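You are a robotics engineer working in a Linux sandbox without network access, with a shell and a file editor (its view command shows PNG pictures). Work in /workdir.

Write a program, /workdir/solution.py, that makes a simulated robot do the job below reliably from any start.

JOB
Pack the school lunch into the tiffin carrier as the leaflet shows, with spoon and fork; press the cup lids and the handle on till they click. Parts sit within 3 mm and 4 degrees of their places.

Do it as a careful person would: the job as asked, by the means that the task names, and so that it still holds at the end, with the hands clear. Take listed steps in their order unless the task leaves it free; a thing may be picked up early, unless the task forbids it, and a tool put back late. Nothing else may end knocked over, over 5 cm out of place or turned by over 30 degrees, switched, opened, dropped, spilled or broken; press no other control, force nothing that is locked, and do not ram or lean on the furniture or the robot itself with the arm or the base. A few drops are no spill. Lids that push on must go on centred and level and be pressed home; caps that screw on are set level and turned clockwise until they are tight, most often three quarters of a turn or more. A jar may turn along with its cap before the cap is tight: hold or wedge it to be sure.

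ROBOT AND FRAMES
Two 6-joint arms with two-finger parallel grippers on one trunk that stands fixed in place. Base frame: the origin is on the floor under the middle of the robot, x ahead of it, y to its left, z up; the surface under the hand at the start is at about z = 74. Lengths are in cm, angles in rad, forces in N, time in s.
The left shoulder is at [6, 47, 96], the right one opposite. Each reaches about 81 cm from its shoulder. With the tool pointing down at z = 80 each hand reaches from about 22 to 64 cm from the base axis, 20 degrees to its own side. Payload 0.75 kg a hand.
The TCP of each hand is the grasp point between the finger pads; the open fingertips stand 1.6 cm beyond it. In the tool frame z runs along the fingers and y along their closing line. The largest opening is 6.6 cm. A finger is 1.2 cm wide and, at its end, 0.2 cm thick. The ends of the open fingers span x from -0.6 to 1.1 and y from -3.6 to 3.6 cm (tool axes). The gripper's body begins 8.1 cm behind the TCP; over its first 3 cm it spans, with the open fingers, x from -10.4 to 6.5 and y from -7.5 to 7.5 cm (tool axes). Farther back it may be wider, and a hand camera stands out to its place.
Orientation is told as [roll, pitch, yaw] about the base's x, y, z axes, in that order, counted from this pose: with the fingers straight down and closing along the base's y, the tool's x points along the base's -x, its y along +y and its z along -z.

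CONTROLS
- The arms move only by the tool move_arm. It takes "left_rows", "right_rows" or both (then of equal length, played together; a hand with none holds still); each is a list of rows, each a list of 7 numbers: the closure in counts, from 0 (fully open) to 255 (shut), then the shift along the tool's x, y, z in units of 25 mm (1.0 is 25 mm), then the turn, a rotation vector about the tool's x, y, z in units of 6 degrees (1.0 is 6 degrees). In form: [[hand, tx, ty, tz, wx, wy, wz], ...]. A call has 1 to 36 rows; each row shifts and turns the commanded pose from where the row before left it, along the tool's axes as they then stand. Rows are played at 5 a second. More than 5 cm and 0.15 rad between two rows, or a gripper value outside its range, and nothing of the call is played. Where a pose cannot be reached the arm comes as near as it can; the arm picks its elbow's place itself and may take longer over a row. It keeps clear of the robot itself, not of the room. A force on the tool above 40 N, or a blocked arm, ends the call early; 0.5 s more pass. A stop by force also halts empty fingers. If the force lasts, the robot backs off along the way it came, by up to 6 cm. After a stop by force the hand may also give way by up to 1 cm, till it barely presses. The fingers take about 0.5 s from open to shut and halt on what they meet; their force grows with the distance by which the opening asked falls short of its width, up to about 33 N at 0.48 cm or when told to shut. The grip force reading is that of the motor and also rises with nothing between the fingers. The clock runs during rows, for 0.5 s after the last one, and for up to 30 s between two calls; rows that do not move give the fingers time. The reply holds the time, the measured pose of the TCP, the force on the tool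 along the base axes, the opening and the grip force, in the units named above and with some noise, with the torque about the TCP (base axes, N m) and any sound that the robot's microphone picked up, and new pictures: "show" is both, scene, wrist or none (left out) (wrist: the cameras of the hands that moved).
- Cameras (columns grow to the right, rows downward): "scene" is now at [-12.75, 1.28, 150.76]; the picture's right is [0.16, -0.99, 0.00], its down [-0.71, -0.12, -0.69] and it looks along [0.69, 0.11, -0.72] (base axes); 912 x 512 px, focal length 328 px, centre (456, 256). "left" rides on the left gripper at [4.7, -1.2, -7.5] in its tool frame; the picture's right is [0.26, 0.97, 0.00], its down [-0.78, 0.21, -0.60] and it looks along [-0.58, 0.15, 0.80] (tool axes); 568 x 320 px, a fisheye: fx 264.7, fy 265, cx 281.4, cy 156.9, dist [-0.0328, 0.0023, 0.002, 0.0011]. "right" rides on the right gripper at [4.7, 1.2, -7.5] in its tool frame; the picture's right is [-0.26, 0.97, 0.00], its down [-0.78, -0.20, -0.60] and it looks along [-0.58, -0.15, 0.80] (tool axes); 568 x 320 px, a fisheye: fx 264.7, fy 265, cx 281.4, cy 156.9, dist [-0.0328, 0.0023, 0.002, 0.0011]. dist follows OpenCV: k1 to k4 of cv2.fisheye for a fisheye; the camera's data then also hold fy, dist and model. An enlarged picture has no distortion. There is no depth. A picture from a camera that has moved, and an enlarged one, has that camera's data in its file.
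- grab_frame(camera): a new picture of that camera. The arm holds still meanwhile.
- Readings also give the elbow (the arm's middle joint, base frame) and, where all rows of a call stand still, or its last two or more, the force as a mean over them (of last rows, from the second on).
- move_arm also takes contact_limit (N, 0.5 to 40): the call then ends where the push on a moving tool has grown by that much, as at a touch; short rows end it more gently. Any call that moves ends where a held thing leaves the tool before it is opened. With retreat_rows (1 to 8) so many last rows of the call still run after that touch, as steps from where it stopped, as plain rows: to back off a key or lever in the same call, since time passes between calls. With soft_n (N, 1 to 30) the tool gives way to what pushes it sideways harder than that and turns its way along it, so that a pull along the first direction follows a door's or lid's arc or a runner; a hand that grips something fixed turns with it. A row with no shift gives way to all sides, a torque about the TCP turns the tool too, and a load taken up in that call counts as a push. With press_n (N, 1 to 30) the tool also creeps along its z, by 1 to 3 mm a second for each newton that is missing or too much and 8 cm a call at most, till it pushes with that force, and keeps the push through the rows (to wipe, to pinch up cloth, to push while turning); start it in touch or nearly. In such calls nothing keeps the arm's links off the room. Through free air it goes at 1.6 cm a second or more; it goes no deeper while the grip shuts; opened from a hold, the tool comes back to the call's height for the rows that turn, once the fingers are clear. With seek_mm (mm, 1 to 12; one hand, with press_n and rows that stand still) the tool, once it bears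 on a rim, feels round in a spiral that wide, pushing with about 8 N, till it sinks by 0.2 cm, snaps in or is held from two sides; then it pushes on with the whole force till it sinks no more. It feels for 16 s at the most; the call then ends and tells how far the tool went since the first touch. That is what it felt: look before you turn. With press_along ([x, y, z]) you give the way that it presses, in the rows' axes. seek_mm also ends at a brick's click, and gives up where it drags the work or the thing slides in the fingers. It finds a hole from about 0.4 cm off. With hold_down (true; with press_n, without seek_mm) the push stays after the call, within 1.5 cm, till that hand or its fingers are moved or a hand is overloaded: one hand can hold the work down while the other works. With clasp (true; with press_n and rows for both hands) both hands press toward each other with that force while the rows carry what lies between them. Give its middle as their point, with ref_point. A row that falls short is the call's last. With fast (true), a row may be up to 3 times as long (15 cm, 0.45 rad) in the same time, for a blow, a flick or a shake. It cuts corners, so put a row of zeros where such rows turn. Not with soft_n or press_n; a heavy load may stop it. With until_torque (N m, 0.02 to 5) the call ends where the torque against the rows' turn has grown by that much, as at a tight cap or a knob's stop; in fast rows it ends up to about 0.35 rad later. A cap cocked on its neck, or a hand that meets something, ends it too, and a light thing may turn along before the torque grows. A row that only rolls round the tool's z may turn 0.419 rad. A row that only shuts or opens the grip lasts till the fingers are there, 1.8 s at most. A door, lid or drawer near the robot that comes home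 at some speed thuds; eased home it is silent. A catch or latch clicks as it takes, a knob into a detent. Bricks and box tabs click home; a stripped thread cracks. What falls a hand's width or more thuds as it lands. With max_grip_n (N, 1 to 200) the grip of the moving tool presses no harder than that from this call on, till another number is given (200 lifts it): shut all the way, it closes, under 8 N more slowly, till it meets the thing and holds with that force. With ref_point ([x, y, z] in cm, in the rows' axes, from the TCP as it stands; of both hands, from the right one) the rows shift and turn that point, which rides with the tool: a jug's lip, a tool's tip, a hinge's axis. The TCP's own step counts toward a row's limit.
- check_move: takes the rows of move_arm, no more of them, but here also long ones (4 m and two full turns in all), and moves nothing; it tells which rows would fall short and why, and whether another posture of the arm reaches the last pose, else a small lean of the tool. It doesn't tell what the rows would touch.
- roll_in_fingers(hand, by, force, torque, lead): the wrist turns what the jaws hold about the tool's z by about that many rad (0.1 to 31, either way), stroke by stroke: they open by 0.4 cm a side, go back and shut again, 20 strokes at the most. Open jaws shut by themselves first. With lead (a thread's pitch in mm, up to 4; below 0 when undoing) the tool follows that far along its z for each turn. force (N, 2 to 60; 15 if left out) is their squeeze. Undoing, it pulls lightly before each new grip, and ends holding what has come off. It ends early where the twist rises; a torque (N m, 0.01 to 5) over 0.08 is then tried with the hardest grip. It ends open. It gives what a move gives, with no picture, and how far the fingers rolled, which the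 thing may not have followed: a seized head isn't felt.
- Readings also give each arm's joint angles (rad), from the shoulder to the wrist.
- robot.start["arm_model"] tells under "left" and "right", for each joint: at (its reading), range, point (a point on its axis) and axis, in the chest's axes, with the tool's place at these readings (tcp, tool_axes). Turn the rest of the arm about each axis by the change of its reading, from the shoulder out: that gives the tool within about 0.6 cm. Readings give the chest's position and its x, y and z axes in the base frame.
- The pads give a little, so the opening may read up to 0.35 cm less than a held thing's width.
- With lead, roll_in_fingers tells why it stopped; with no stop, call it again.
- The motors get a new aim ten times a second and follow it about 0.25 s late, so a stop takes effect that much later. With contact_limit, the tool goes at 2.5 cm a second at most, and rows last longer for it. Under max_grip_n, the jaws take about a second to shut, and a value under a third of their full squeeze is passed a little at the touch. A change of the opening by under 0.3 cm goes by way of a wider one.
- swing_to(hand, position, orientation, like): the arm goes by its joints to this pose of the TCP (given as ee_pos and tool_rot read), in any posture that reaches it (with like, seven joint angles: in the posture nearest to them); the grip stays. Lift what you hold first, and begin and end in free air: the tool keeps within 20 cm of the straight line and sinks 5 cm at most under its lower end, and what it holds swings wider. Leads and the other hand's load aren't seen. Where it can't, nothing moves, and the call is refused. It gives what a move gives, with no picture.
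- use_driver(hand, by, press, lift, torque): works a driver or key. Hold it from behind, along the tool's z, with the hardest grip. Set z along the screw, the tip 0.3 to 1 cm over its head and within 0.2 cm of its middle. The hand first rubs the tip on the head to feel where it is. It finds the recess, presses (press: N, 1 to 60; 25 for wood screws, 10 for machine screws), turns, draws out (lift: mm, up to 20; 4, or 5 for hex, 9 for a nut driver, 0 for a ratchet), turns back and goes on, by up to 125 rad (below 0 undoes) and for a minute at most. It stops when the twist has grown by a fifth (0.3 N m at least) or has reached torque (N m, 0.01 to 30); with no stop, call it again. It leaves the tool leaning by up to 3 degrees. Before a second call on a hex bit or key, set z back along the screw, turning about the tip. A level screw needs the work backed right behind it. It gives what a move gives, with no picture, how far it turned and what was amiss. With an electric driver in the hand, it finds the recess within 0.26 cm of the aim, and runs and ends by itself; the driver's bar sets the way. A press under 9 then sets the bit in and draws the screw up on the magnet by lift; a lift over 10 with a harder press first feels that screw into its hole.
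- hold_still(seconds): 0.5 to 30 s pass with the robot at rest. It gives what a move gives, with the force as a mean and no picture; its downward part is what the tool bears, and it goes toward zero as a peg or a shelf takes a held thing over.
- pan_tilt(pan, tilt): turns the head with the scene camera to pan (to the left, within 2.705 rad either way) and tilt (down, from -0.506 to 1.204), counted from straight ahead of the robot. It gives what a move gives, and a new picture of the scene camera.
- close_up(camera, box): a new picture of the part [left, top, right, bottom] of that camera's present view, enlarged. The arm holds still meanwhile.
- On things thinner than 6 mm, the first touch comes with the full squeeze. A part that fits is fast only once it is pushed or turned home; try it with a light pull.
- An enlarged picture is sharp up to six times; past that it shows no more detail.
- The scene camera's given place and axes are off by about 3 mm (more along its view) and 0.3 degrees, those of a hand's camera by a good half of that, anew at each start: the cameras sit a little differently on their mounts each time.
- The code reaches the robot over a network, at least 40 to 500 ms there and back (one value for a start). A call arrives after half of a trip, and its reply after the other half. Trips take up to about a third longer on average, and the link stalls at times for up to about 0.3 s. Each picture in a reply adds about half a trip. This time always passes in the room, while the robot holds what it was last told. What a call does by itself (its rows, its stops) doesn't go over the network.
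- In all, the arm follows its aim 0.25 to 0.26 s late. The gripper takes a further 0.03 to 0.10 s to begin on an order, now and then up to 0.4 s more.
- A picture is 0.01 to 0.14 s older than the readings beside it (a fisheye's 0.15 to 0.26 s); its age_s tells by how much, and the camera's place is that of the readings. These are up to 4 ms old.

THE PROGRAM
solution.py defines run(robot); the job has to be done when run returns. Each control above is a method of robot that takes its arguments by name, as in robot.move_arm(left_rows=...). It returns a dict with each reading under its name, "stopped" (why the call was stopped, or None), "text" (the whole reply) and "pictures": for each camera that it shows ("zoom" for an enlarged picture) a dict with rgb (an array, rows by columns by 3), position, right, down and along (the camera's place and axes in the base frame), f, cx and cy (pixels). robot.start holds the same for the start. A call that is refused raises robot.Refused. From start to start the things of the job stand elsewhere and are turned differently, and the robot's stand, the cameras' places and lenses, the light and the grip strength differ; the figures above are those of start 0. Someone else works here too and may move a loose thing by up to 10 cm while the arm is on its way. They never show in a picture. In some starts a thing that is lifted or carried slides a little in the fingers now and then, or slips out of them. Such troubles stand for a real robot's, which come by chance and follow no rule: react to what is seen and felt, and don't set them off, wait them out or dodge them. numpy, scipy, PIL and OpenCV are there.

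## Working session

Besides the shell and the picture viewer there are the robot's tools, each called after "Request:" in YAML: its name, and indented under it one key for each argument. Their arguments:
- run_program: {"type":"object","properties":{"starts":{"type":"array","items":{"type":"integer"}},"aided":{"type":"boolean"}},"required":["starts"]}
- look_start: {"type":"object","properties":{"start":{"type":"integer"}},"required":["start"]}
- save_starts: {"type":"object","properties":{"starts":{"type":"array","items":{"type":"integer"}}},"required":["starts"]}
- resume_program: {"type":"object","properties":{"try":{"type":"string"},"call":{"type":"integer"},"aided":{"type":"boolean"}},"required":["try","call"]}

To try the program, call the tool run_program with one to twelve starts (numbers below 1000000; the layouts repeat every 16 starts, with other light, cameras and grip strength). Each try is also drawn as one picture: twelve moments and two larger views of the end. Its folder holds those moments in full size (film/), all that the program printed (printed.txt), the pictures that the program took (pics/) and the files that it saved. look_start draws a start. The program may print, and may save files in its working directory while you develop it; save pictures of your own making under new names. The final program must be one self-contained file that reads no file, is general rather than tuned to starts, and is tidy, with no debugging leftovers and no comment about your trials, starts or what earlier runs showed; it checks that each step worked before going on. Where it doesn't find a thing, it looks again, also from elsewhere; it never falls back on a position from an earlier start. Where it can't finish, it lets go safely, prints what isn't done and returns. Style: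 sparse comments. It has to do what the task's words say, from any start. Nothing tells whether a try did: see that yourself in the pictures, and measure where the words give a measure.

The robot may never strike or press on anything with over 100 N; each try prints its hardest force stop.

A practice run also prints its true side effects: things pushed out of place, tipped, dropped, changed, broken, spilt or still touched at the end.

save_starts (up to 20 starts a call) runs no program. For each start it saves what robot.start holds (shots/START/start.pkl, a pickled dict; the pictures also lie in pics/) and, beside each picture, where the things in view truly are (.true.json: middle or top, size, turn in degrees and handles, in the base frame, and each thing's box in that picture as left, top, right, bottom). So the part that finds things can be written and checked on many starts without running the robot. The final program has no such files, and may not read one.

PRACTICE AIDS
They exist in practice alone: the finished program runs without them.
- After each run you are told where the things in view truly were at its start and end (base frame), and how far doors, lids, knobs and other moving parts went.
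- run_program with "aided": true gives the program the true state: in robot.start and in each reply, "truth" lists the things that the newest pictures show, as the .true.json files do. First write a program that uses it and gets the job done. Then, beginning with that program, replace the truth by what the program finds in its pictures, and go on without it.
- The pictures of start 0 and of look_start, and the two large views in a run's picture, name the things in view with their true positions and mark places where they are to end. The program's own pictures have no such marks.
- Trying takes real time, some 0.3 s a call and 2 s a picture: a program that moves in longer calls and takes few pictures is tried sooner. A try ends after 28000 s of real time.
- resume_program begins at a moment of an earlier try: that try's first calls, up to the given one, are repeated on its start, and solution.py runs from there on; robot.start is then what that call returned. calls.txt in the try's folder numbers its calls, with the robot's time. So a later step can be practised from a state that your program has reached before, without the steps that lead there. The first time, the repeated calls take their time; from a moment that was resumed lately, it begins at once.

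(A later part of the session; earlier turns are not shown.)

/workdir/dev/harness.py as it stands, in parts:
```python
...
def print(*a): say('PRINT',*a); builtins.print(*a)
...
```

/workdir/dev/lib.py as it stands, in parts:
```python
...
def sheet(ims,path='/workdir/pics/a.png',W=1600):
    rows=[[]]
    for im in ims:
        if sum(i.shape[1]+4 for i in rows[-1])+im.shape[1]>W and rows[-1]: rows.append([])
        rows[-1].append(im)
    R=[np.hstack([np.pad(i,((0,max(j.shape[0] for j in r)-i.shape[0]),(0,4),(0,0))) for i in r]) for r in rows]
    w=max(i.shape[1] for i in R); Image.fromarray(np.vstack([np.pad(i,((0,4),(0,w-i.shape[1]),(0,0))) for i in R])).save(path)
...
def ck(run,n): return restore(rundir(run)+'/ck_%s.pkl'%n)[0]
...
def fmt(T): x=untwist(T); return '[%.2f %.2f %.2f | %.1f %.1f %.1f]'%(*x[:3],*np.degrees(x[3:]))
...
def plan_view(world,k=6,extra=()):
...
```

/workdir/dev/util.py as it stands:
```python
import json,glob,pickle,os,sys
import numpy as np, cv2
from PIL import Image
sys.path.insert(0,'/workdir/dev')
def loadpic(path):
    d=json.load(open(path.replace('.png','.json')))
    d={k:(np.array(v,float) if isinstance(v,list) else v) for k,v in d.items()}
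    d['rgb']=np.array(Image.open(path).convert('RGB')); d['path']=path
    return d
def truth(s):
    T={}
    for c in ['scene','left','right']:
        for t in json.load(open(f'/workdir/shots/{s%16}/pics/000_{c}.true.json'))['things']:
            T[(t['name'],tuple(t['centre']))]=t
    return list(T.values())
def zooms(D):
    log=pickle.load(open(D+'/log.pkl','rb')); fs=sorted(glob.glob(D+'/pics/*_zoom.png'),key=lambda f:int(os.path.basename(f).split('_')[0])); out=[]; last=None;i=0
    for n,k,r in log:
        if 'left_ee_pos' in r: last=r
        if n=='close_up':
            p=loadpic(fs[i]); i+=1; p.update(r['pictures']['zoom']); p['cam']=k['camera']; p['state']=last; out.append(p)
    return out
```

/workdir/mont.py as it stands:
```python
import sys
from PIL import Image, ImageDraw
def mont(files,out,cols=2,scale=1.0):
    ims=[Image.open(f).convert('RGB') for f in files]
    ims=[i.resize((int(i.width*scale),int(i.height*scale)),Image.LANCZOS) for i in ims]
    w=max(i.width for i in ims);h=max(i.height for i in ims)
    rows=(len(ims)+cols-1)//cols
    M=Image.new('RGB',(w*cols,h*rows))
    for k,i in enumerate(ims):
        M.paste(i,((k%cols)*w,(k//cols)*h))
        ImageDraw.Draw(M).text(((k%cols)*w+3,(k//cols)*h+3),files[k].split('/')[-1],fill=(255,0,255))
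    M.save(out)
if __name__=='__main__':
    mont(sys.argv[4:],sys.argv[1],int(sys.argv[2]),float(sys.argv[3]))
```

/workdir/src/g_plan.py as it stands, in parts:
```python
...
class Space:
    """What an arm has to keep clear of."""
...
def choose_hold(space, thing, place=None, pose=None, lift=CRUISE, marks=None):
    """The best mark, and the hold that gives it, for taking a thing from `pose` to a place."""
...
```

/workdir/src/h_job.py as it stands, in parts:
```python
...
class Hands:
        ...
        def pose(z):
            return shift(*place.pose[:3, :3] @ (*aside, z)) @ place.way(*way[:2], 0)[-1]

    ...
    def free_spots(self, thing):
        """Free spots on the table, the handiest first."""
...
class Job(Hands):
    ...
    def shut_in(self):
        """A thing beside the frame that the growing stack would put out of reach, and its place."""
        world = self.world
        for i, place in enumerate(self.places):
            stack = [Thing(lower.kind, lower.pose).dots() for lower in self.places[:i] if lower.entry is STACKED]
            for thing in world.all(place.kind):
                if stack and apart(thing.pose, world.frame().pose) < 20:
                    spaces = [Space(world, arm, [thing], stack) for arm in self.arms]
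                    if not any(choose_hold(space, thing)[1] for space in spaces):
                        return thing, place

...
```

View /workdir/runs/021_start0/film.png

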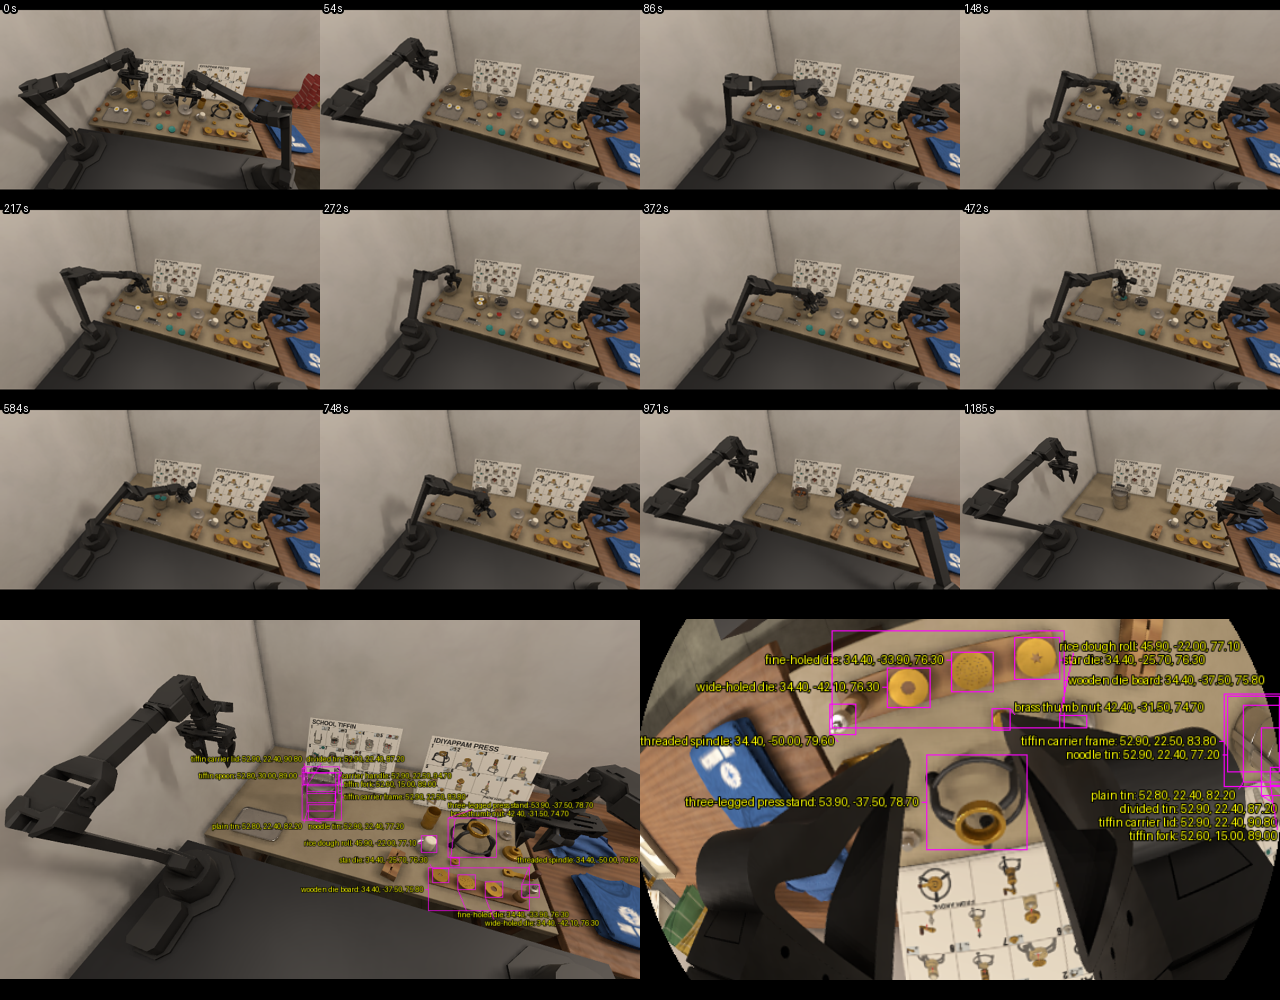

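```bash
cd /workdir; cat runs/021_start11/log.txt | cut -c1-700; cat runs/021_start7/log.txt | cut -c1-700; cat dev/lib.py; cat dev/t21.py
```

```text
   4    4.8 survey lacking [] cpu 27 fram 0.70 nood 0.65 divi 0.73 plai 0.85 lid 0.98 stan 0.71 spoo 1.00 fork 1.00 hand 0.96 egg 0.89 egg 0.81 frit 1.00 frit 1.00 frit 1.00 frit 1.00 sauc 0.81 stew 0.83 cup  0.88 cup  0.88 tray 0.86
  27   91.4 calib left [ 0.97  0.14 -0.07 -2.62  0.17  0.51] [ 0.44 -0.21  0.32] [ 0.02 -0.18  0.09]
  27   91.4 calib right [-0.63  0.08  0.11  1.29  0.02  0.09] [-0.02 -0.18  0.15] [ 0.11  0.06 -0.38]
  27   91.4 wall 64.6 frame(57.9,23.0,-92) noodle tin(62.8,40.2,0) divided tin(63.1,5.5,19) plain tin(61.9,55.0,-0) lid(63.7,-11.8,0) stand(40.7,-7.0,85) handle(44.5,19.5,89) egg(37.6,16.7,19) egg(71.0,20.8,-70) fritter(46.1,35.9,-0) fritter(52.5,37.6,0) fritter(46.9,61.6,-0) fritter(42.2,44.1,0) sauce cup(40.0,-14.7,0) stew cup(37.2,28.6,0) cup lid(46.7,2.6,-0) cup lid(38.1,5.6,0) tray(43.1,45.0,90) spoon(37.5,-6.7,85) fork(43.8,-7.3,85)
  27   91.4 TRUTH frame [57.5, 23.2, 83.8] yaw -92.0 tilt 0.0 mine [57.88 23.03] -92.0
  27   91.4 CHECKPOINT 27 done 0 cpu 55 19:54 MB 489
  27   91.4 PRINT Stopping: the egg is out of reach
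  28  120.9 PRINT left: ['noodle tin', 'egg', 'egg', 'plain tin', 'sauce cup', 'stew cup', 'cup lid', 'cup lid', 'divided tin', 'fritter', 'fritter', 'fritter', 'fritter', 'lid', 'handle', 'spoon', 'fork']
  29  120.9 TRUTH frame [57.5, 23.2, 83.8] yaw -92.0 tilt 0.0 mine [57.88 23.03] -92.0
   4    4.7 survey lacking [] cpu 27 fram 0.72 nood 0.69 divi 0.62 plai 0.88 lid 0.96 stan 0.77 spoo 1.00 fork 1.00 hand 0.93 egg 1.00 egg 1.00 frit 1.00 frit 1.00 frit 1.00 frit 0.84 sauc 0.59 stew 0.86 cup  0.92 cup  0.90 tray 0.63
  27   89.3 calib left [ 0.44  0.   -0.26 -1.95 -0.8   0.64] [0.12 0.04 0.26] [0.04 0.   0.1 ]
  27   89.3 calib right [-0.15 -0.54 -0.05  1.2  -0.07  2.21] [ 0.55 -0.16  0.24] [-0.13 -0.11  0.1 ]
  27   89.3 wall 65.0 frame(54.7,22.8,-89) noodle tin(56.2,39.9,0) divided tin(58.6,5.7,21) plain tin(60.1,53.7,-0) lid(62.0,-11.2,0) stand(34.5,-9.2,91) handle(44.5,21.8,95) egg(33.6,32.7,154) egg(34.9,49.0,82) fritter(35.3,20.3,0) fritter(41.4,45.4,0) fritter(49.5,58.8,0) fritter(29.1,47.3,0) sauce cup(34.8,-17.3,-0) stew cup(42.6,8.9,-0) cup lid(42.8,-1.4,0) cup lid(34.2,13.2,0) tray(37.7,54.1,97) spoon(31.4,-9.3,91) fork(37.7,-9.3,91)
  27   89.3 TRUTH frame [59.2, 19.2, 83.8] yaw -91.0 tilt 0.0 mine [54.65 22.78] -89.4
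  27   89.3 CHECKPOINT 27 done 0 cpu 55 19:54 MB 496
  27   89.3 PRINT Stopping: the handle is out of reach
  28  119.9 PRINT left: ['noodle tin', 'egg', 'egg', 'plain tin', 'sauce cup', 'stew cup', 'cup lid', 'cup lid', 'divided tin', 'fritter', 'fritter', 'fritter', 'fritter', 'lid', 'handle', 'spoon', 'fork']
  29  119.9 TRUTH frame [59.2, 19.2, 83.8] yaw -91.0 tilt 0.0 mine [54.65 22.78] -89.4
import glob,sys,os,pickle,time,json
sys.path.insert(0,'/workdir/dev')
for _f in sorted(glob.glob('/workdir/src/*.py')): exec(compile(open(_f).read(),_f,'exec'))
from util import loadpic,truth,zooms
from PIL import Image
np.set_printoptions(linewidth=200,suppress=True,precision=2)
def show(view,things,others=(),k=1,crop=None):
    im=np.clip(cv2.cvtColor(view.hsv,cv2.COLOR_HSV2RGB)*255,0,255).astype(np.uint8); im=cv2.resize(im,None,fx=k,fy=k,interpolation=cv2.INTER_CUBIC)
    allp=[]
    for t in things:
        m=view.outline(t,[*things,*others])
        if len(m)==0: continue
        P,u,n=view.normals(t.pose,m); o,s=view.peaks(u,n,m[:,9:],3); ok=((s>.2)&(abs(o)<np.maximum(1.1,.06*view.f/view.depth(P))[:,None])).any(1); allp.append(u)
        for p,g in zip((u+.5)*k-.5,ok): im[int(p[1]+.5):int(p[1]+.5)+1+(k>1.9),int(p[0]+.5):int(p[0]+.5)+1+(k>1.9)]=(0,255,0) if g else (255,0,255)
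    if crop and allp:
        u=np.vstack(allp)*k; a=np.maximum(u.min(0)-crop,0).astype(int); b=(u.max(0)+crop).astype(int); im=im[a[1]:b[1],a[0]:b[0]]
    return im
def sheet(ims,path='/workdir/pics/a.png',W=1600):
    rows=[[]]
    for im in ims:
        if sum(i.shape[1]+4 for i in rows[-1])+im.shape[1]>W and rows[-1]: rows.append([])
        rows[-1].append(im)
    R=[np.hstack([np.pad(i,((0,max(j.shape[0] for j in r)-i.shape[0]),(0,4),(0,0))) for i in r]) for r in rows]
    w=max(i.shape[1] for i in R); Image.fromarray(np.vstack([np.pad(i,((0,4),(0,w-i.shape[1]),(0,0))) for i in R])).save(path)
KIND={'tiffin carrier frame':'frame','tiffin carrier lid':'lid','boiled egg half':'egg','sweet rice fritter':'fritter','tiffin spoon':'spoon','tiffin fork':'fork','carrier handle':'handle'}
def true_things(s):
    out=[]
    for t in truth(s):
        k=KIND.get(t['name'],t['name'])
        if k not in SHAPES: continue
        c=t['centre']; z=t['foot_top_z'][0] if t['tilt']<4 else c[2]-SHAPES[k].height/2
        out.append(Thing(k,flat(c[0],c[1],z,np.radians(t['yaw']))))
    return out
def Head(): return Camera([0.35, 0.35, 0.6, 0.006, 0.006, 0.006])
class FakeRobot:
    class Refused(Exception): pass
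    def __init__(s,start): s.start=start
def restore(path):
    class U(pickle.Unpickler):
        def persistent_load(s,p):
            if p[0]=='solid': o=Solid.__new__(Solid); o.planes,o.corners=p[1:]; return o
            return SHAPES[p[1]] if p[0]=='shape' else globals()[p[1]](*p[2]) if p[0]=='tuple' else globals()[p[1]]
    return U(open(path,'rb')).load()
def rundir(run): return glob.glob('/workdir/runs/%s'%run+'*'*('_' not in run))[0]
def ck(run,n): return restore(rundir(run)+'/ck_%s.pkl'%n)[0]
@functools.lru_cache(None)
def picfiles(run):
    log=pickle.load(open(rundir(run)+'/log.pkl','rb')); cs=[e[0] for e in log if e[1] in('close_up','grab_frame','pan_tilt')]
    fs=sorted(glob.glob(rundir(run)+'/pics/*.png'),key=lambda f:int(os.path.basename(f).split('_')[0])); return dict(zip(cs[::-1],fs[::-1]))
def picture(run,call):
    f=picfiles(run)[call]; p=loadpic(f); return straightened(p) if 'dist' in p else p
def fitcase(run,n):
    """views, groups and things just before the fit at call n"""
    d=restore(rundir(run)+'/f%04d.pkl'%n); d['views']=[View(picture(run,v['call']),v['owner'],v['state'],v['blockers']) for v in d['views']]; return d
def fmt(T): x=untwist(T); return '[%.2f %.2f %.2f | %.1f %.1f %.1f]'%(*x[:3],*np.degrees(x[3:]))
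def draw_solid(im,view,solid,pose,k=1):
    for planes in solid.planes:
        P=solid.corners[np.abs((planes[:,:3]@solid.corners.T+planes[:,3:]).max(0))<2e-3]
        cv2.polylines(im,[cv2.convexHull(np.int32((view.project(apply(pose,P))+.5)*k))],True,(0,255,255),1)
    return im
def plan_view(world,k=6,extra=()):
    im=np.full((70*k,135*k,3),255,np.uint8); px=lambda p:(int((90-p[1])*k),int((90-p[0])*k))
    for x in range(20,91,10): cv2.line(im,px((x,90)),px((x,-45)),(220,220,220)); cv2.putText(im,str(x),px((x,90)),0,.4,(0,0,0))
    for y in range(-40,91,10): cv2.line(im,px((90,y)),px((20,y)),(220,220,220)); cv2.putText(im,str(y),px((21,y)),0,.4,(0,0,0))
    c=world.clutter
    for p in c[np.argsort(c[:,2])]: h=min(1,(p[2]-74)/30); cv2.circle(im,px(p),k//2,(int(255*h),int(200*(1-h)),int(255*(1-h))),-1)
    for t in world.things:
        for p in t.dots(): cv2.circle(im,px(p),0,(0,0,0),-1)
    return im
def played(run,job,call,side='left'):
    """commanded tool poses (true frame) of a call, rebuilt backwards from its final reading"""
    log=pickle.load(open(rundir(run)+'/log.pkl','rb')); e=[e for e in log if e[0]==call][0]; arm=job.arms[side=='right']
    job.link.now=e[3]; T=arm.read_pose(); out=[]
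    for row in e[2][side+'_rows'][::-1]:
        out.append(arm.solve(T)); T=T@inv(twist(np.array(row[1:])*np.repeat([2.5,np.radians(6)],3)))
    return [arm.solve(T)]+out[::-1]
# planner dry run on true layouts
from lib import *
def job_for(s):
    J=Job(FakeRobot(pickle.load(open(f'/workdir/shots/{s}/start.pkl','rb')))); W=J.world
    for a in J.arms:
        q=a.joints(flat(*PARKED[a.side])@DOWN); a.goal=q; a.read_joints=(lambda q=q:q)
    W.things=true_things(s); f=W.frame(); y=wrap(yaw_of(f.pose)+np.pi/4,np.pi)-np.pi/4; f.pose=flat(*f.pose[:3,3],y)
    yy,zz=np.meshgrid(np.arange(0,46,1.5),np.arange(0,28,1.5)); D=np.c_[73.4-yy.ravel()*.14+zz.ravel()*.5,yy.ravel(),74+zz.ravel()]
    xx,zz=np.meshgrid(np.arange(26,80,1.5),np.arange(0,33,1.5)); W.clutter=D; W.wall=69. if s==5 else 64.2
    for p in J.places: p.frame=f
    return J
if __name__=='__main__':
  for s in map(int,sys.argv[1:]):
    J=job_for(s); W=J.world; L=J.left; o=[]; t0=time.time()
    si=J.shut_in(); o.append('shut:%s'%(si and si[0].kind))
    for P in J.places:
        k=P.kind; c=[t for t in W.all(k) if not t.packed]
        if not c: c=[Thing(k,flat(*J.free_spots(Thing(k,flat(36,12)))[0]))]; W.things+=c
        t=c[0]; S=Space(W,L,[t]); m,h=choose_hold(S,t,P); tag=''
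        if h is None:
            tag='R'+('l' if choose_hold(S,t)[1] else 'r' if choose_hold(Space(W,J.right,[t]),t)[1] else '!!!')
            m,h=max((choose_hold(S,t,P,flat(*J.free_spots(t)[0],t.pose[2,3],y)) for y in (0,1.57)),key=first)
        if h is None: o.append(k[:3]+' NONE')
        else:
            b=P.best(S,h); o.append('%s%s %.1f l%.0f'%(k[:3],tag,m,np.degrees(np.pi-lean_of(h.tool)))+(' d%.1f'%b[1][2] if b[1][2] else '')+(' w%.1f'%h.width if k in('egg','spoon','fork','fritter') else ''))
        t.pose=P.pose; t.packed=True; P.thing=t
    print(s,'%.0fs'%(time.time()-t0),' | '.join(o),flush=True)
```

```bash
cd /workdir; cat src/b_shapes.py
```

```text
# ---------------------------------------------------------------- shapes

TIP = 1.6
FULL_GAP = 6.6
POST = 6.25
POCKET = 7.6
CAP_SEAT = 2.2
DIVIDER = 3.0
# How a thing's inside differs from its outside in Lab colour; zeros stand for any difference.
ANY, DARK = (0, 0, 0), (-1, 0, 0)
TEAL, BROWN, YELLOW = (0, -1.2, -0.6), (-0.2, 1.4, 0.2), (0, 0, 1)


def box(x0, x1, y0, y1, z0, z1):
    return np.array(list(itertools.product((x0, x1), (y0, y1), (z0, z1))), float)


def ring(r, z, n=16, wide=None):
    a = (np.arange(n) + 0.5) * 2 * np.pi / n
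    return np.column_stack([r * np.cos(a), (wide or r) * np.sin(a), np.full(n, float(z))])


def segment(a, b, step):
    n = max(2, int(np.linalg.norm(np.subtract(b, a)) / step))
    return np.linspace(a, b, 2 * n + 1)[1::2]


class Solid:
    """Convex pieces, each given by its corners."""

    def __init__(self, pieces):
        faces = [np.unique(ConvexHull(piece).equations.round(4), axis=0) for piece in pieces]
        most = max(map(len, faces))
        self.planes = np.array([np.resize(f, (most, 4)) for f in faces], np.float32)
        self.corners = np.vstack(pieces)

    def heights(self, points):
        return self.planes[..., :3] @ np.asarray(points, np.float32).T + self.planes[..., 3:]

    def distance(self, points):
        return self.heights(points).max(1).min(0)

    def hides(self, points, eye, grown):
        a, b = self.heights([eye]) - grown, self.heights(points) - grown
        cross = a / np.where(np.abs(a - b) < 1e-6, 1e-6, a - b)
        enter = np.where(a > 0, np.where(b < 0, cross, 2), 0).max(1)
        leave = np.where((a <= 0) & (b > 0), cross, 1).min(1)
        return (enter < leave).any(0)


class Shape:
    """A part: convex pieces, dots on its surface, and the edges and round skins that show in pictures."""

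    def __init__(self, radius, height, turns, weight=0.3, floor=0.0):
        self.radius, self.height, self.turns, self.weight, self.floor = radius, height, turns, weight, floor
        self.pieces = []
        self.dots = np.zeros((0, 3))
        self.edges = np.zeros((0, 12))
        self.skins = np.zeros((0, 9))

    def fill(self, corners, dots):
        self.pieces.append(corners)
        self.dots = np.vstack([self.dots, dots])

    def edge(self, points, along, out, tone):
        self.edges = np.vstack([self.edges, np.hstack(np.broadcast_arrays(points, unit(along), out, tone))])

    def skin(self, points, normals, tone):
        self.skins = np.vstack([self.skins, np.hstack(np.broadcast_arrays(points, unit(normals), tone))])

    def circle(self, r, z, tone=ANY, wide=None):
        points = ring(r, z, int(24 + 10 * r), wide)
        self.edge(points, np.roll(points, -1, 0) - np.roll(points, 1, 0), points * [1, 1, 0], tone)

    def line(self, *corners, step=0.4):
        for a, b in zip(corners, corners[1:]):
            self.edge(segment(a, b, step), np.subtract(b, a), UP, ANY)

    def oblong(self, x0, x1, y0, y1, z, step=0.25):
        self.line((x0, y0, z), (x1, y0, z), (x1, y1, z), (x0, y1, z), (x0, y0, z), step=step)

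    def block(self, *bounds, marked=(), step=0.5):
        corners = box(*bounds)
        pairs = [(a, b) for a, b in itertools.combinations(corners, 2) if (a != b).sum() == 1]
        self.fill(corners, np.vstack([corners] + [segment(a, b, 0.6) for a, b in pairs]))
        for a, b in pairs:
            if np.argmax(a != b) in marked:
                self.line(a, b, step=step)

    def drum(self, r, z0, z1, tone=None, at=np.eye(4)):
        levels = np.linspace(z0, z1, int((z1 - z0) / 1.2) + 2)
        dots = [ring(r, z, int(8 + r * (18 if z == z1 else 7))) for z in levels] + [ring(r / 2, z1, 12)]
        self.fill(apply(at, np.vstack([ring(r, z0), ring(r, z1)])), apply(at, np.vstack(dots)))
        if tone:
            points = np.vstack([ring(r, z, 90) for z in segment(z0 + 0.15, z1 - 0.15, 0.35)])
            self.skin(apply(at, points), points * [1, 1, 0] @ at[:3, :3].T, tone)

    def ball(self, size, z, tone):
        def sphere(n):
            height, angle = np.linspace(-1, 1, 2 * n + 1)[1::2], np.arange(n) * 2.39996
            across = np.sqrt(1 - height ** 2)
            return np.column_stack([across * np.cos(angle), across * np.sin(angle), height])
        self.fill(sphere(20) * size + UP * z, sphere(90) * size + UP * z)
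        self.skin(sphere(1500) * size + UP * z, sphere(1500) / size, tone)

    def wall(self, r, z0, z1):
        self.drum(r, z0, z1)
        self.pieces.pop()
        self.dots = self.dots[:-12]
        rim = ring(r, 0)
        for pair in zip(rim, np.roll(rim, 1, 0)):
            self.pieces.append(np.array([p * k + UP * z for p in pair for k in (0.972, 1) for z in (z0, z1)]))

    def askew(self, yaw):
        """How far this yaw is from the nearest at which the part looks as it does unturned."""
        return wrap(yaw, 2 * np.pi / self.turns) if self.turns else 0.0

    def finish(self):
        self.solid = Solid(self.pieces)
        self.corners = self.solid.corners[ConvexHull(self.solid.corners).vertices]
        self.hull = Solid([self.corners])
        return self


def tin_shape(turns, floor):
    tin = Shape(5.85, 5.6, turns, 1.3 * floor, floor)
    tin.wall(5.85, 0.6, 5.6)
    tin.drum(5.6, 0, floor)
    tin.circle(5.85, 5.6)
    tin.circle(5.7, 5.6)
    tin.circle(5.85, 0.6)
    return tin


def cup_shape():
    cup = Shape(2.2, 3.1, 0)
    cup.wall(2.2, 0, 3.1)
    cup.drum(2.1, 0, 2.6)
    cup.circle(2.2, 3.1)
    cup.circle(2.08, 3.1)
    return cup


def cap_shape(z):
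    cap = Shape(2.5, z + 1.3, 0)
    cap.drum(2.5, z, z + 1.3, TEAL)
    cap.circle(2.5, z, TEAL)
    cap.circle(2.48, z + 1.25, TEAL)
    return cap


def cutlery_shape():
    piece = Shape(1.4, 13.0, 2)
    piece.block(-0.125, 0.125, -0.55, 0.55, 0, 8.8, marked=(2,), step=0.3)
    return piece


def make_shapes():
    frame = Shape(8.2, 19.7, 2, 1.0)
    frame.wall(5.85, 0, 0.9)
    frame.circle(5.85, 0.9)
    frame.circle(5.55, 0.9)
    for side in (-1, 1):
        u, p = side * POST, side * POCKET
        frame.block(u - 0.15, u + 0.15, -0.9, 0.9, 0, 18.2, marked=(2,), step=0.8)
        frame.block(u - 0.15, u + 0.15, -0.475, 0.475, 18.2, 19.7, marked=(2,), step=0.25)
        frame.block(p - 0.55, p + 0.55, -0.95, 0.95, 8.3, 13.5, marked=(2,), step=0.6)
        frame.oblong(p - 0.55, p + 0.55, -0.95, 0.95, 13.5)
        frame.oblong(p - 0.25, p + 0.25, -0.69, 0.69, 13.5)

    divided = tin_shape(4, 0.8)
    divided.block(-5.6, 5.6, -0.06, 0.06, 0.8, DIVIDER)
    divided.block(-0.06, 0.06, -5.6, 5.6, 0.8, DIVIDER)
    for side in (-0.06, 0.06):
        divided.line((-5.5, side, DIVIDER), (5.5, side, DIVIDER))
        divided.line((side, -5.5, DIVIDER), (side, 5.5, DIVIDER))

    lid = Shape(5.85, 2.8, 0, 0.8)
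    lid.drum(5.85, 0, 0.8)
    lid.drum(3.0, 0.8, 1.3)
    lid.drum(1.3, 1.3, 2.8)
    lid.circle(5.85, 0.7)
    lid.circle(1.28, 2.8)

    egg = Shape(2.55, 1.9, 2)
    egg.fill(np.vstack([ring(2.55, 1.9, 12, 2.05), ring(1.3, 0.2, 12, 1.05)]),
             np.vstack([ring(2.55, 1.9, 50, 2.05), ring(2.1, 0.9, 20, 1.7), ring(1.2, 1.9, 8)]))
    egg.circle(2.55, 1.9, wide=2.05)
    egg.circle(1.27, 1.92, YELLOW)

    fritter = Shape(1.75, 2.9, 0)
    fritter.ball(np.array([1.7, 1.7, 1.44]), 1.45, BROWN)

    closed = cap_shape(CAP_SEAT)
    closed.drum(2.2, 0, CAP_SEAT)

    handle = Shape(7.0, 4.8, 2)
    handle.block(-6.9, 6.9, -1.3, 1.3, 0, 0.4)
    handle.oblong(-6.9, 6.9, -1.3, 1.3, 0.4, step=0.35)
    handle.drum(0.8, -3.3, 3.3, DARK, shift(z=4.0) @ turn(1, np.pi / 2))
    for side in (-1, 1):
        handle.oblong(side * POST - 0.275, side * POST + 0.275, -0.64, 0.64, 0.4, step=0.15)
        handle.block(side * 4.4 - 0.25, side * 4.4 + 0.25, -0.25, 0.25, 0.4, 4.1)

    spoon = cutlery_shape()
    spoon.ball(np.array([0.25, 1.4, 2.1]), 10.9, ANY)

    fork = cutlery_shape()
    fork.block(-0.125, 0.125, -1.1, 1.1, 9.6, 13.0, marked=(2,), step=0.3)

    stand = Shape(6.0, 3.6, 2)
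    stand.block(-2.35, 2.35, -5.5, 5.5, 0, 3.6, marked=(0, 1))

    tray = Shape(12.0, 0.9, 2)
    for side in (-1, 1):
        tray.block(-9.8, 9.8, side * 6.7 - 0.25, side * 6.7 + 0.25, 0, 0.8)
        tray.block(side * 10.5 - 0.25, side * 10.5 + 0.25, -6.0, 6.0, 0, 0.8)
        tray.line((-8.5, side * 6.97, 0.7), (8.5, side * 6.97, 0.7))
        tray.line((side * 10.8, -4.8, 0.7), (side * 10.8, 4.8, 0.7))

    shapes = {"frame": frame, "noodle tin": tin_shape(0, 2.8), "plain tin": tin_shape(0, 0.8), "divided tin": divided,
              "lid": lid, "egg": egg, "fritter": fritter, "stew cup": cup_shape(), "sauce cup": cup_shape(),
              "cup lid": cap_shape(0), "closed cup": closed, "handle": handle, "spoon": spoon, "fork": fork, "stand": stand, "tray": tray}
    return {kind: shape.finish() for kind, shape in shapes.items()}


SHAPES = make_shapes()


@functools.lru_cache(None)
def hand_solid(sign, gap, pieces=None):
    """The two fingers, then the gripper's body, cameras and wrist, in the tool frame."""
    finger = np.vstack([box(-0.35, 0.9, 0, 0.2, TIP, TIP), box(-2.5, 2.55, 0.35, 2.7, -3.7, -3.7),
                        box(-3.0, 3.0, 0.45, 2.8, -5.1, -5.1), box(-2.2, 2.2, 0.45, 2.8, -7.4, -7.4)]) + [0, gap / 2, 0]
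    depth_camera = np.vstack([box(-11.2, -7.0, -2.4, 2.4, -9.4, -9.4), box(-11.3, -5.8, -2.4, 2.4, -11.5, -11.5),
                              box(-10.5, -5.8, -2.4, 2.4, -13.4, -13.4)])
    rail = np.vstack([box(-2.2, 2.2, -7.5, 7.5, -10.2, -7.4), box(-3.7, 3.2, -2.5, 2.5, -10.2, -7.9)])
    return Solid([finger, finger * [1, -1, 1], rail,
                  box(3.0, 6.5, sign * 1.2 - 1, sign * 1.2 + 1, -9.3, -7.0), depth_camera,
                  box(-7.0, 2.0, -2.3, 2.3, -13.6, -10.0), box(-3.0, 3.0, -2.8, 2.8, -22.0, -13.6)][:pieces])


UPPER_ARM = Solid([box(-9.5, 4.5, -5, 5, -31, 4.5)])
FOREARM = Solid([box(-4, 4, -4, 4, -31, 3), box(-4, 4, -6, 6, -33, -19)])
LIMB_DOTS = np.vstack([ring(4.5, z, 8) for z in range(-30, 3, 3)])


class Thing:
    def __init__(self, kind, pose):
        self.kind, self.pose = kind, pose
        self.shape = SHAPES[kind]
        self.packed = self.lost = self.clicked = False
        self.score = 1.0

    def dots(self):
        return apply(self.pose, self.shape.dots)
```

```bash
cd /workdir/dev; export OMP_NUM_THREADS=1 OPENBLAS_NUM_THREADS=1; cat > t50.py <<'EOF'
from lib import *
ims=[]
for run,kind in(('021_start11','egg'),('021_start7','handle')):
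    J=ck(run,27); W=J.world; t,p=J.shut_in(); print(run,t.kind,t.pose[:3,3])
    ims.append(plan_view(W))
    for a in J.arms:
        m,h=choose_hold(Space(W,a,[t]),t); print(a.side,m,h and fmt(h.tool))
        c=W.clutter; W.clutter=c[:0]; m,h=choose_hold(Space(W,a,[t]),t); print(' no clutter',a.side,m,h and fmt(h.tool)); W.clutter=c
    c=W.clutter; d=np.linalg.norm(c[:,:2]-t.pose[:2,3],axis=1); print(c[np.argsort(d)[:12]])
    print(J.free_spots(t))
sheet(ims,W=1700)
EOF
python3 t50.py; sed -n '/^def left_edge/,$p' ../src/e_find.py
```

```text
def left_edge(view):
    """The y at which the table's colour ends on the left."""
    x, y = np.meshgrid(np.arange(30, 80.0), np.arange(50, 85, 0.2), indexing="ij")
    yellow = view.pick(view.lab, view.project(np.dstack([x, y, np.full_like(x, TABLE)])))[..., 2]
    step = cv2.filter2D(yellow, -1, np.repeat([[0.2, -0.2]], 5, axis=1), borderType=cv2.BORDER_REPLICATE)
    return y[0, np.clip(step, 0, 5).mean(0).argmax()]


def clutter(view, things, wall):
    """Dots on all that may stand on the table besides the known things: what hides it, as high as that reaches."""
    free = np.uint8(view.colour("table"))
    for thing in things:
        for piece in [thing.shape.corners] if thing.kind != "frame" else thing.shape.pieces + [ring(6, 0)]:
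            outline = cv2.convexHull(np.int32(view.project(apply(thing.pose, piece)) + 0.5))
            cv2.fillConvexPoly(free, outline, 1)
            cv2.polylines(free, [outline], True, 1, int(view.f / 45))
    free = cv2.morphologyEx(cv2.medianBlur(free, 3), cv2.MORPH_CLOSE, np.ones((3, 3)))
    grid = np.stack(np.meshgrid(np.arange(28, 88.0, 1.5), np.arange(-42, wall - 2, 1.5), np.arange(0.2, 33, 1.5) + TABLE), -1)
    taken = np.cumprod(view.pick(free, view.project(grid)) == 0, axis=2) > 0
    return grid[taken & ~binary_erosion(taken, border_value=1)]Traceback (most recent call last):
  File "/workdir/dev/t50.py", line 4, in <module>
    J=ck(run,27); W=J.world; t,p=J.shut_in(); print(run,t.kind,t.pose[:3,3])
                             ^^^
TypeError: cannot unpack non-iterable NoneType object
```

View /workdir/pics/a.png

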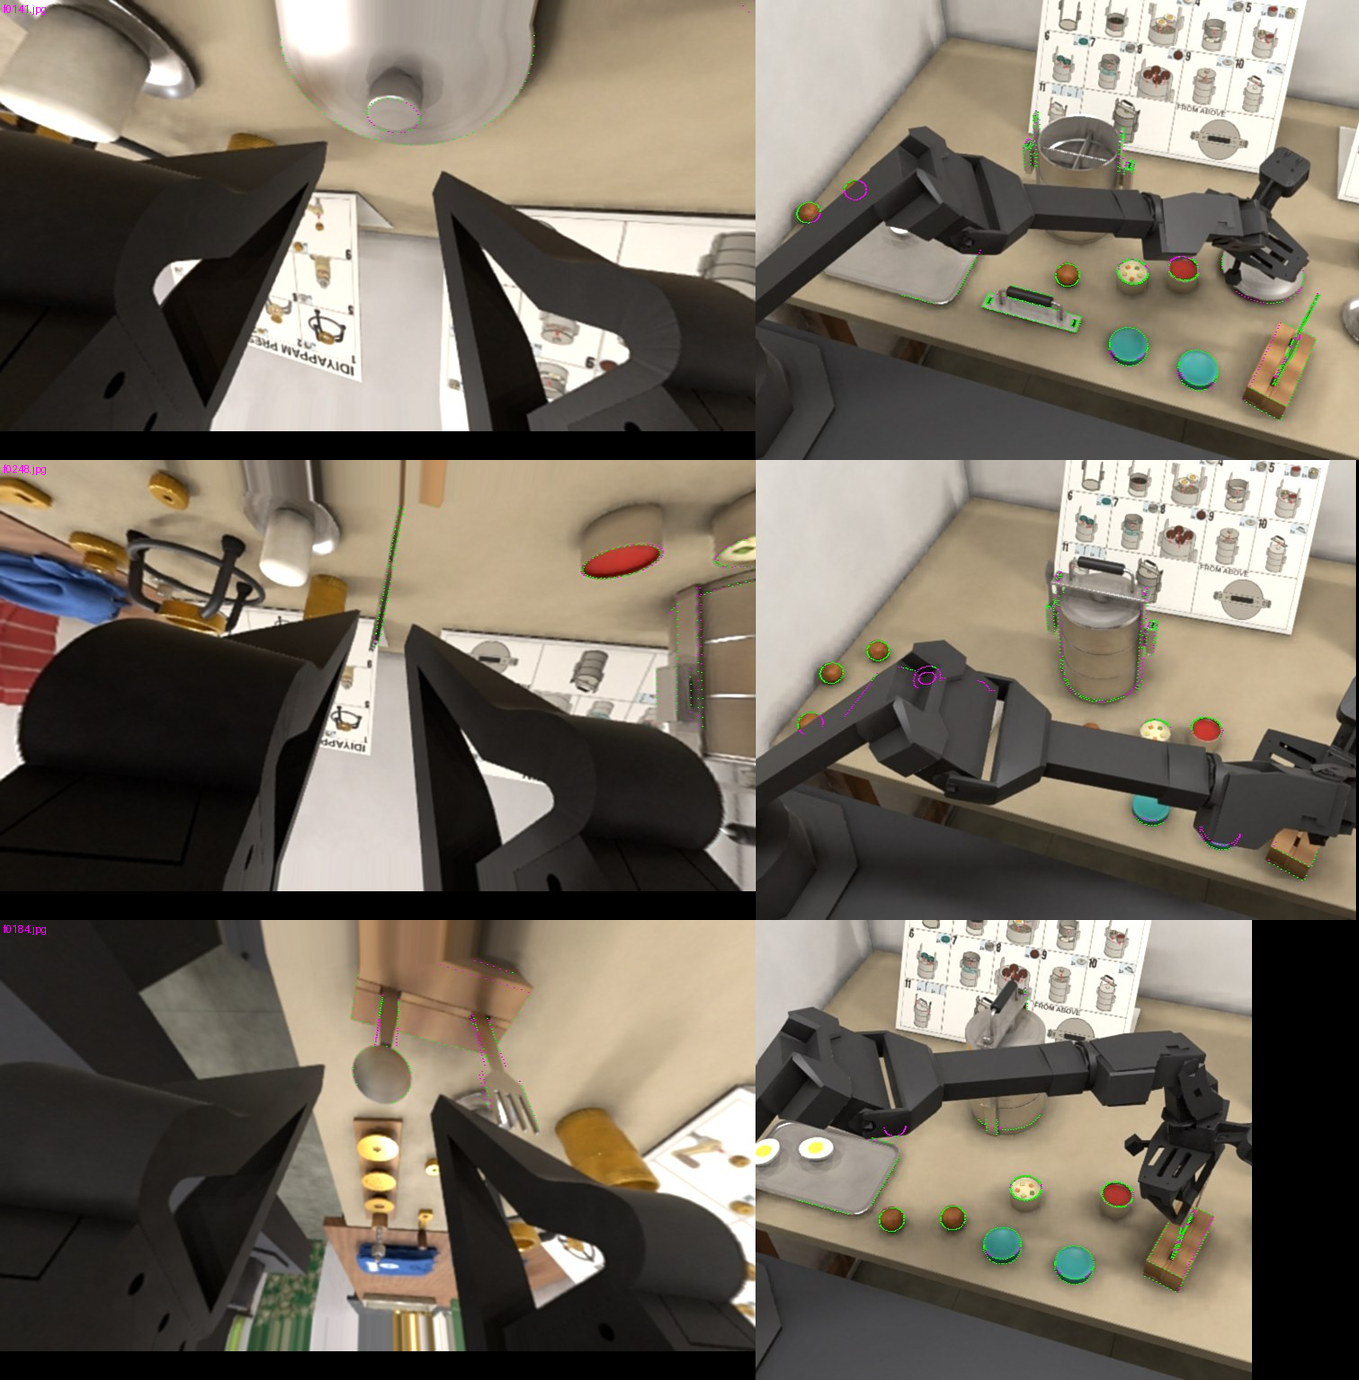

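```bash
cd /workdir/dev; export OMP_NUM_THREADS=1 OPENBLAS_NUM_THREADS=1; sed -i 's/lower.entry is STACKED/lower.entry == STACKED/' ../src/h_job.py; python3 t50.py
```

```text
021_start11 egg [70.98 20.84 73.97]
left -inf None
 no clutter left -inf None
right -inf None
 no clutter right -inf None
[[ 77.5  24.   81.7]
 [ 77.5  24.   84.7]
 [ 77.5  24.   83.2]
 [ 77.5  24.  105.7]
 [ 77.5  24.  104.2]
 [ 77.5  24.  102.7]
 [ 77.5  24.  101.2]
 [ 77.5  24.   99.7]
 [ 77.5  24.   92.2]
 [ 77.5  24.   90.7]
 [ 77.5  24.   78.7]
 [ 77.5  24.   80.2]]
[array([50., 30.]), array([58., 23.]), array([55., 47.]), array([34., 22.]), array([52., 11.]), array([34., 11.]), array([45., 30.]), array([39., 23.]), array([31., 43.]), array([51., 15.]), array([33., 57.]), array([44.,  9.]), array([34.,  0.]), array([53.,  7.])]
021_start7 handle [44.5  21.85 74.05]
left -0.020295678930587247 [-0.30 0.00 4.80 | 180.0 -0.0 0.0]
 no clutter left -0.020295678930587247 [-0.30 0.00 4.80 | 180.0 -0.0 0.0]
right -inf None
 no clutter right -inf None
[[44.5 36.  74.2]
 [43.  36.  74.2]
 [43.  36.  75.7]
 [41.5 36.  74.2]
 [41.5 36.  78.7]
 [41.5 36.  77.2]
 [41.5 36.  75.7]
 [40.  36.  75.7]
 [40.  36.  80.2]
 [40.  36.  74.2]
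 [40.  36.  77.2]
 [40.  36.  78.7]]
[]
```

View /workdir/pics/a.png

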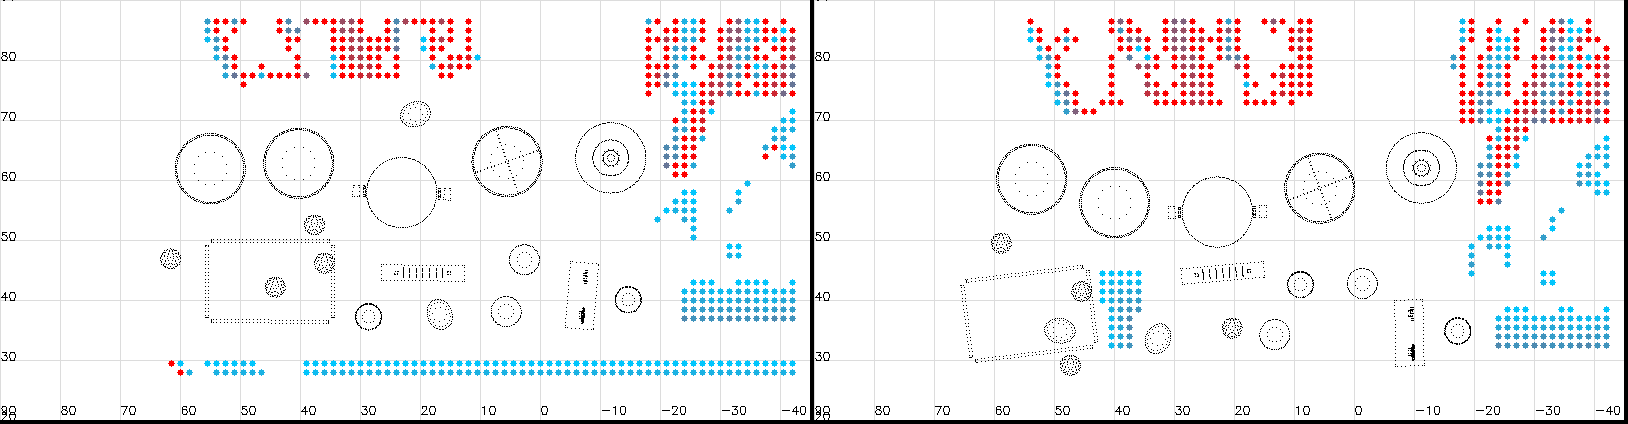

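```bash
cd /workdir; ls runs/021_start11/pics | head -30; python3 mont.py pics/b.png 2 0.9 runs/021_start11/pics/$(ls runs/021_start11/pics | grep png | sed -n 1p) runs/021_start11/pics/$(ls runs/021_start11/pics | grep png | sed -n 2p) runs/021_start7/pics/$(ls runs/021_start7/pics | grep png | sed -n 1p) runs/021_start7/pics/$(ls runs/021_start7/pics | grep png | sed -n 2p)
```

```text
000_left.json
000_left.png
000_right.json
000_right.png
000_scene.json
000_scene.png
003_scene.json
003_scene.png
004_zoom.json
004_zoom.png
007_right.json
007_right.png
009_right.json
009_right.png
012_right.json
012_right.png
015_right.json
015_right.png
019_left.json
019_left.png
022_left.json
022_left.png
024_left.json
024_left.png
027_left.json
027_left.png
030_left.json
030_left.png
032_left.json
032_left.png
```

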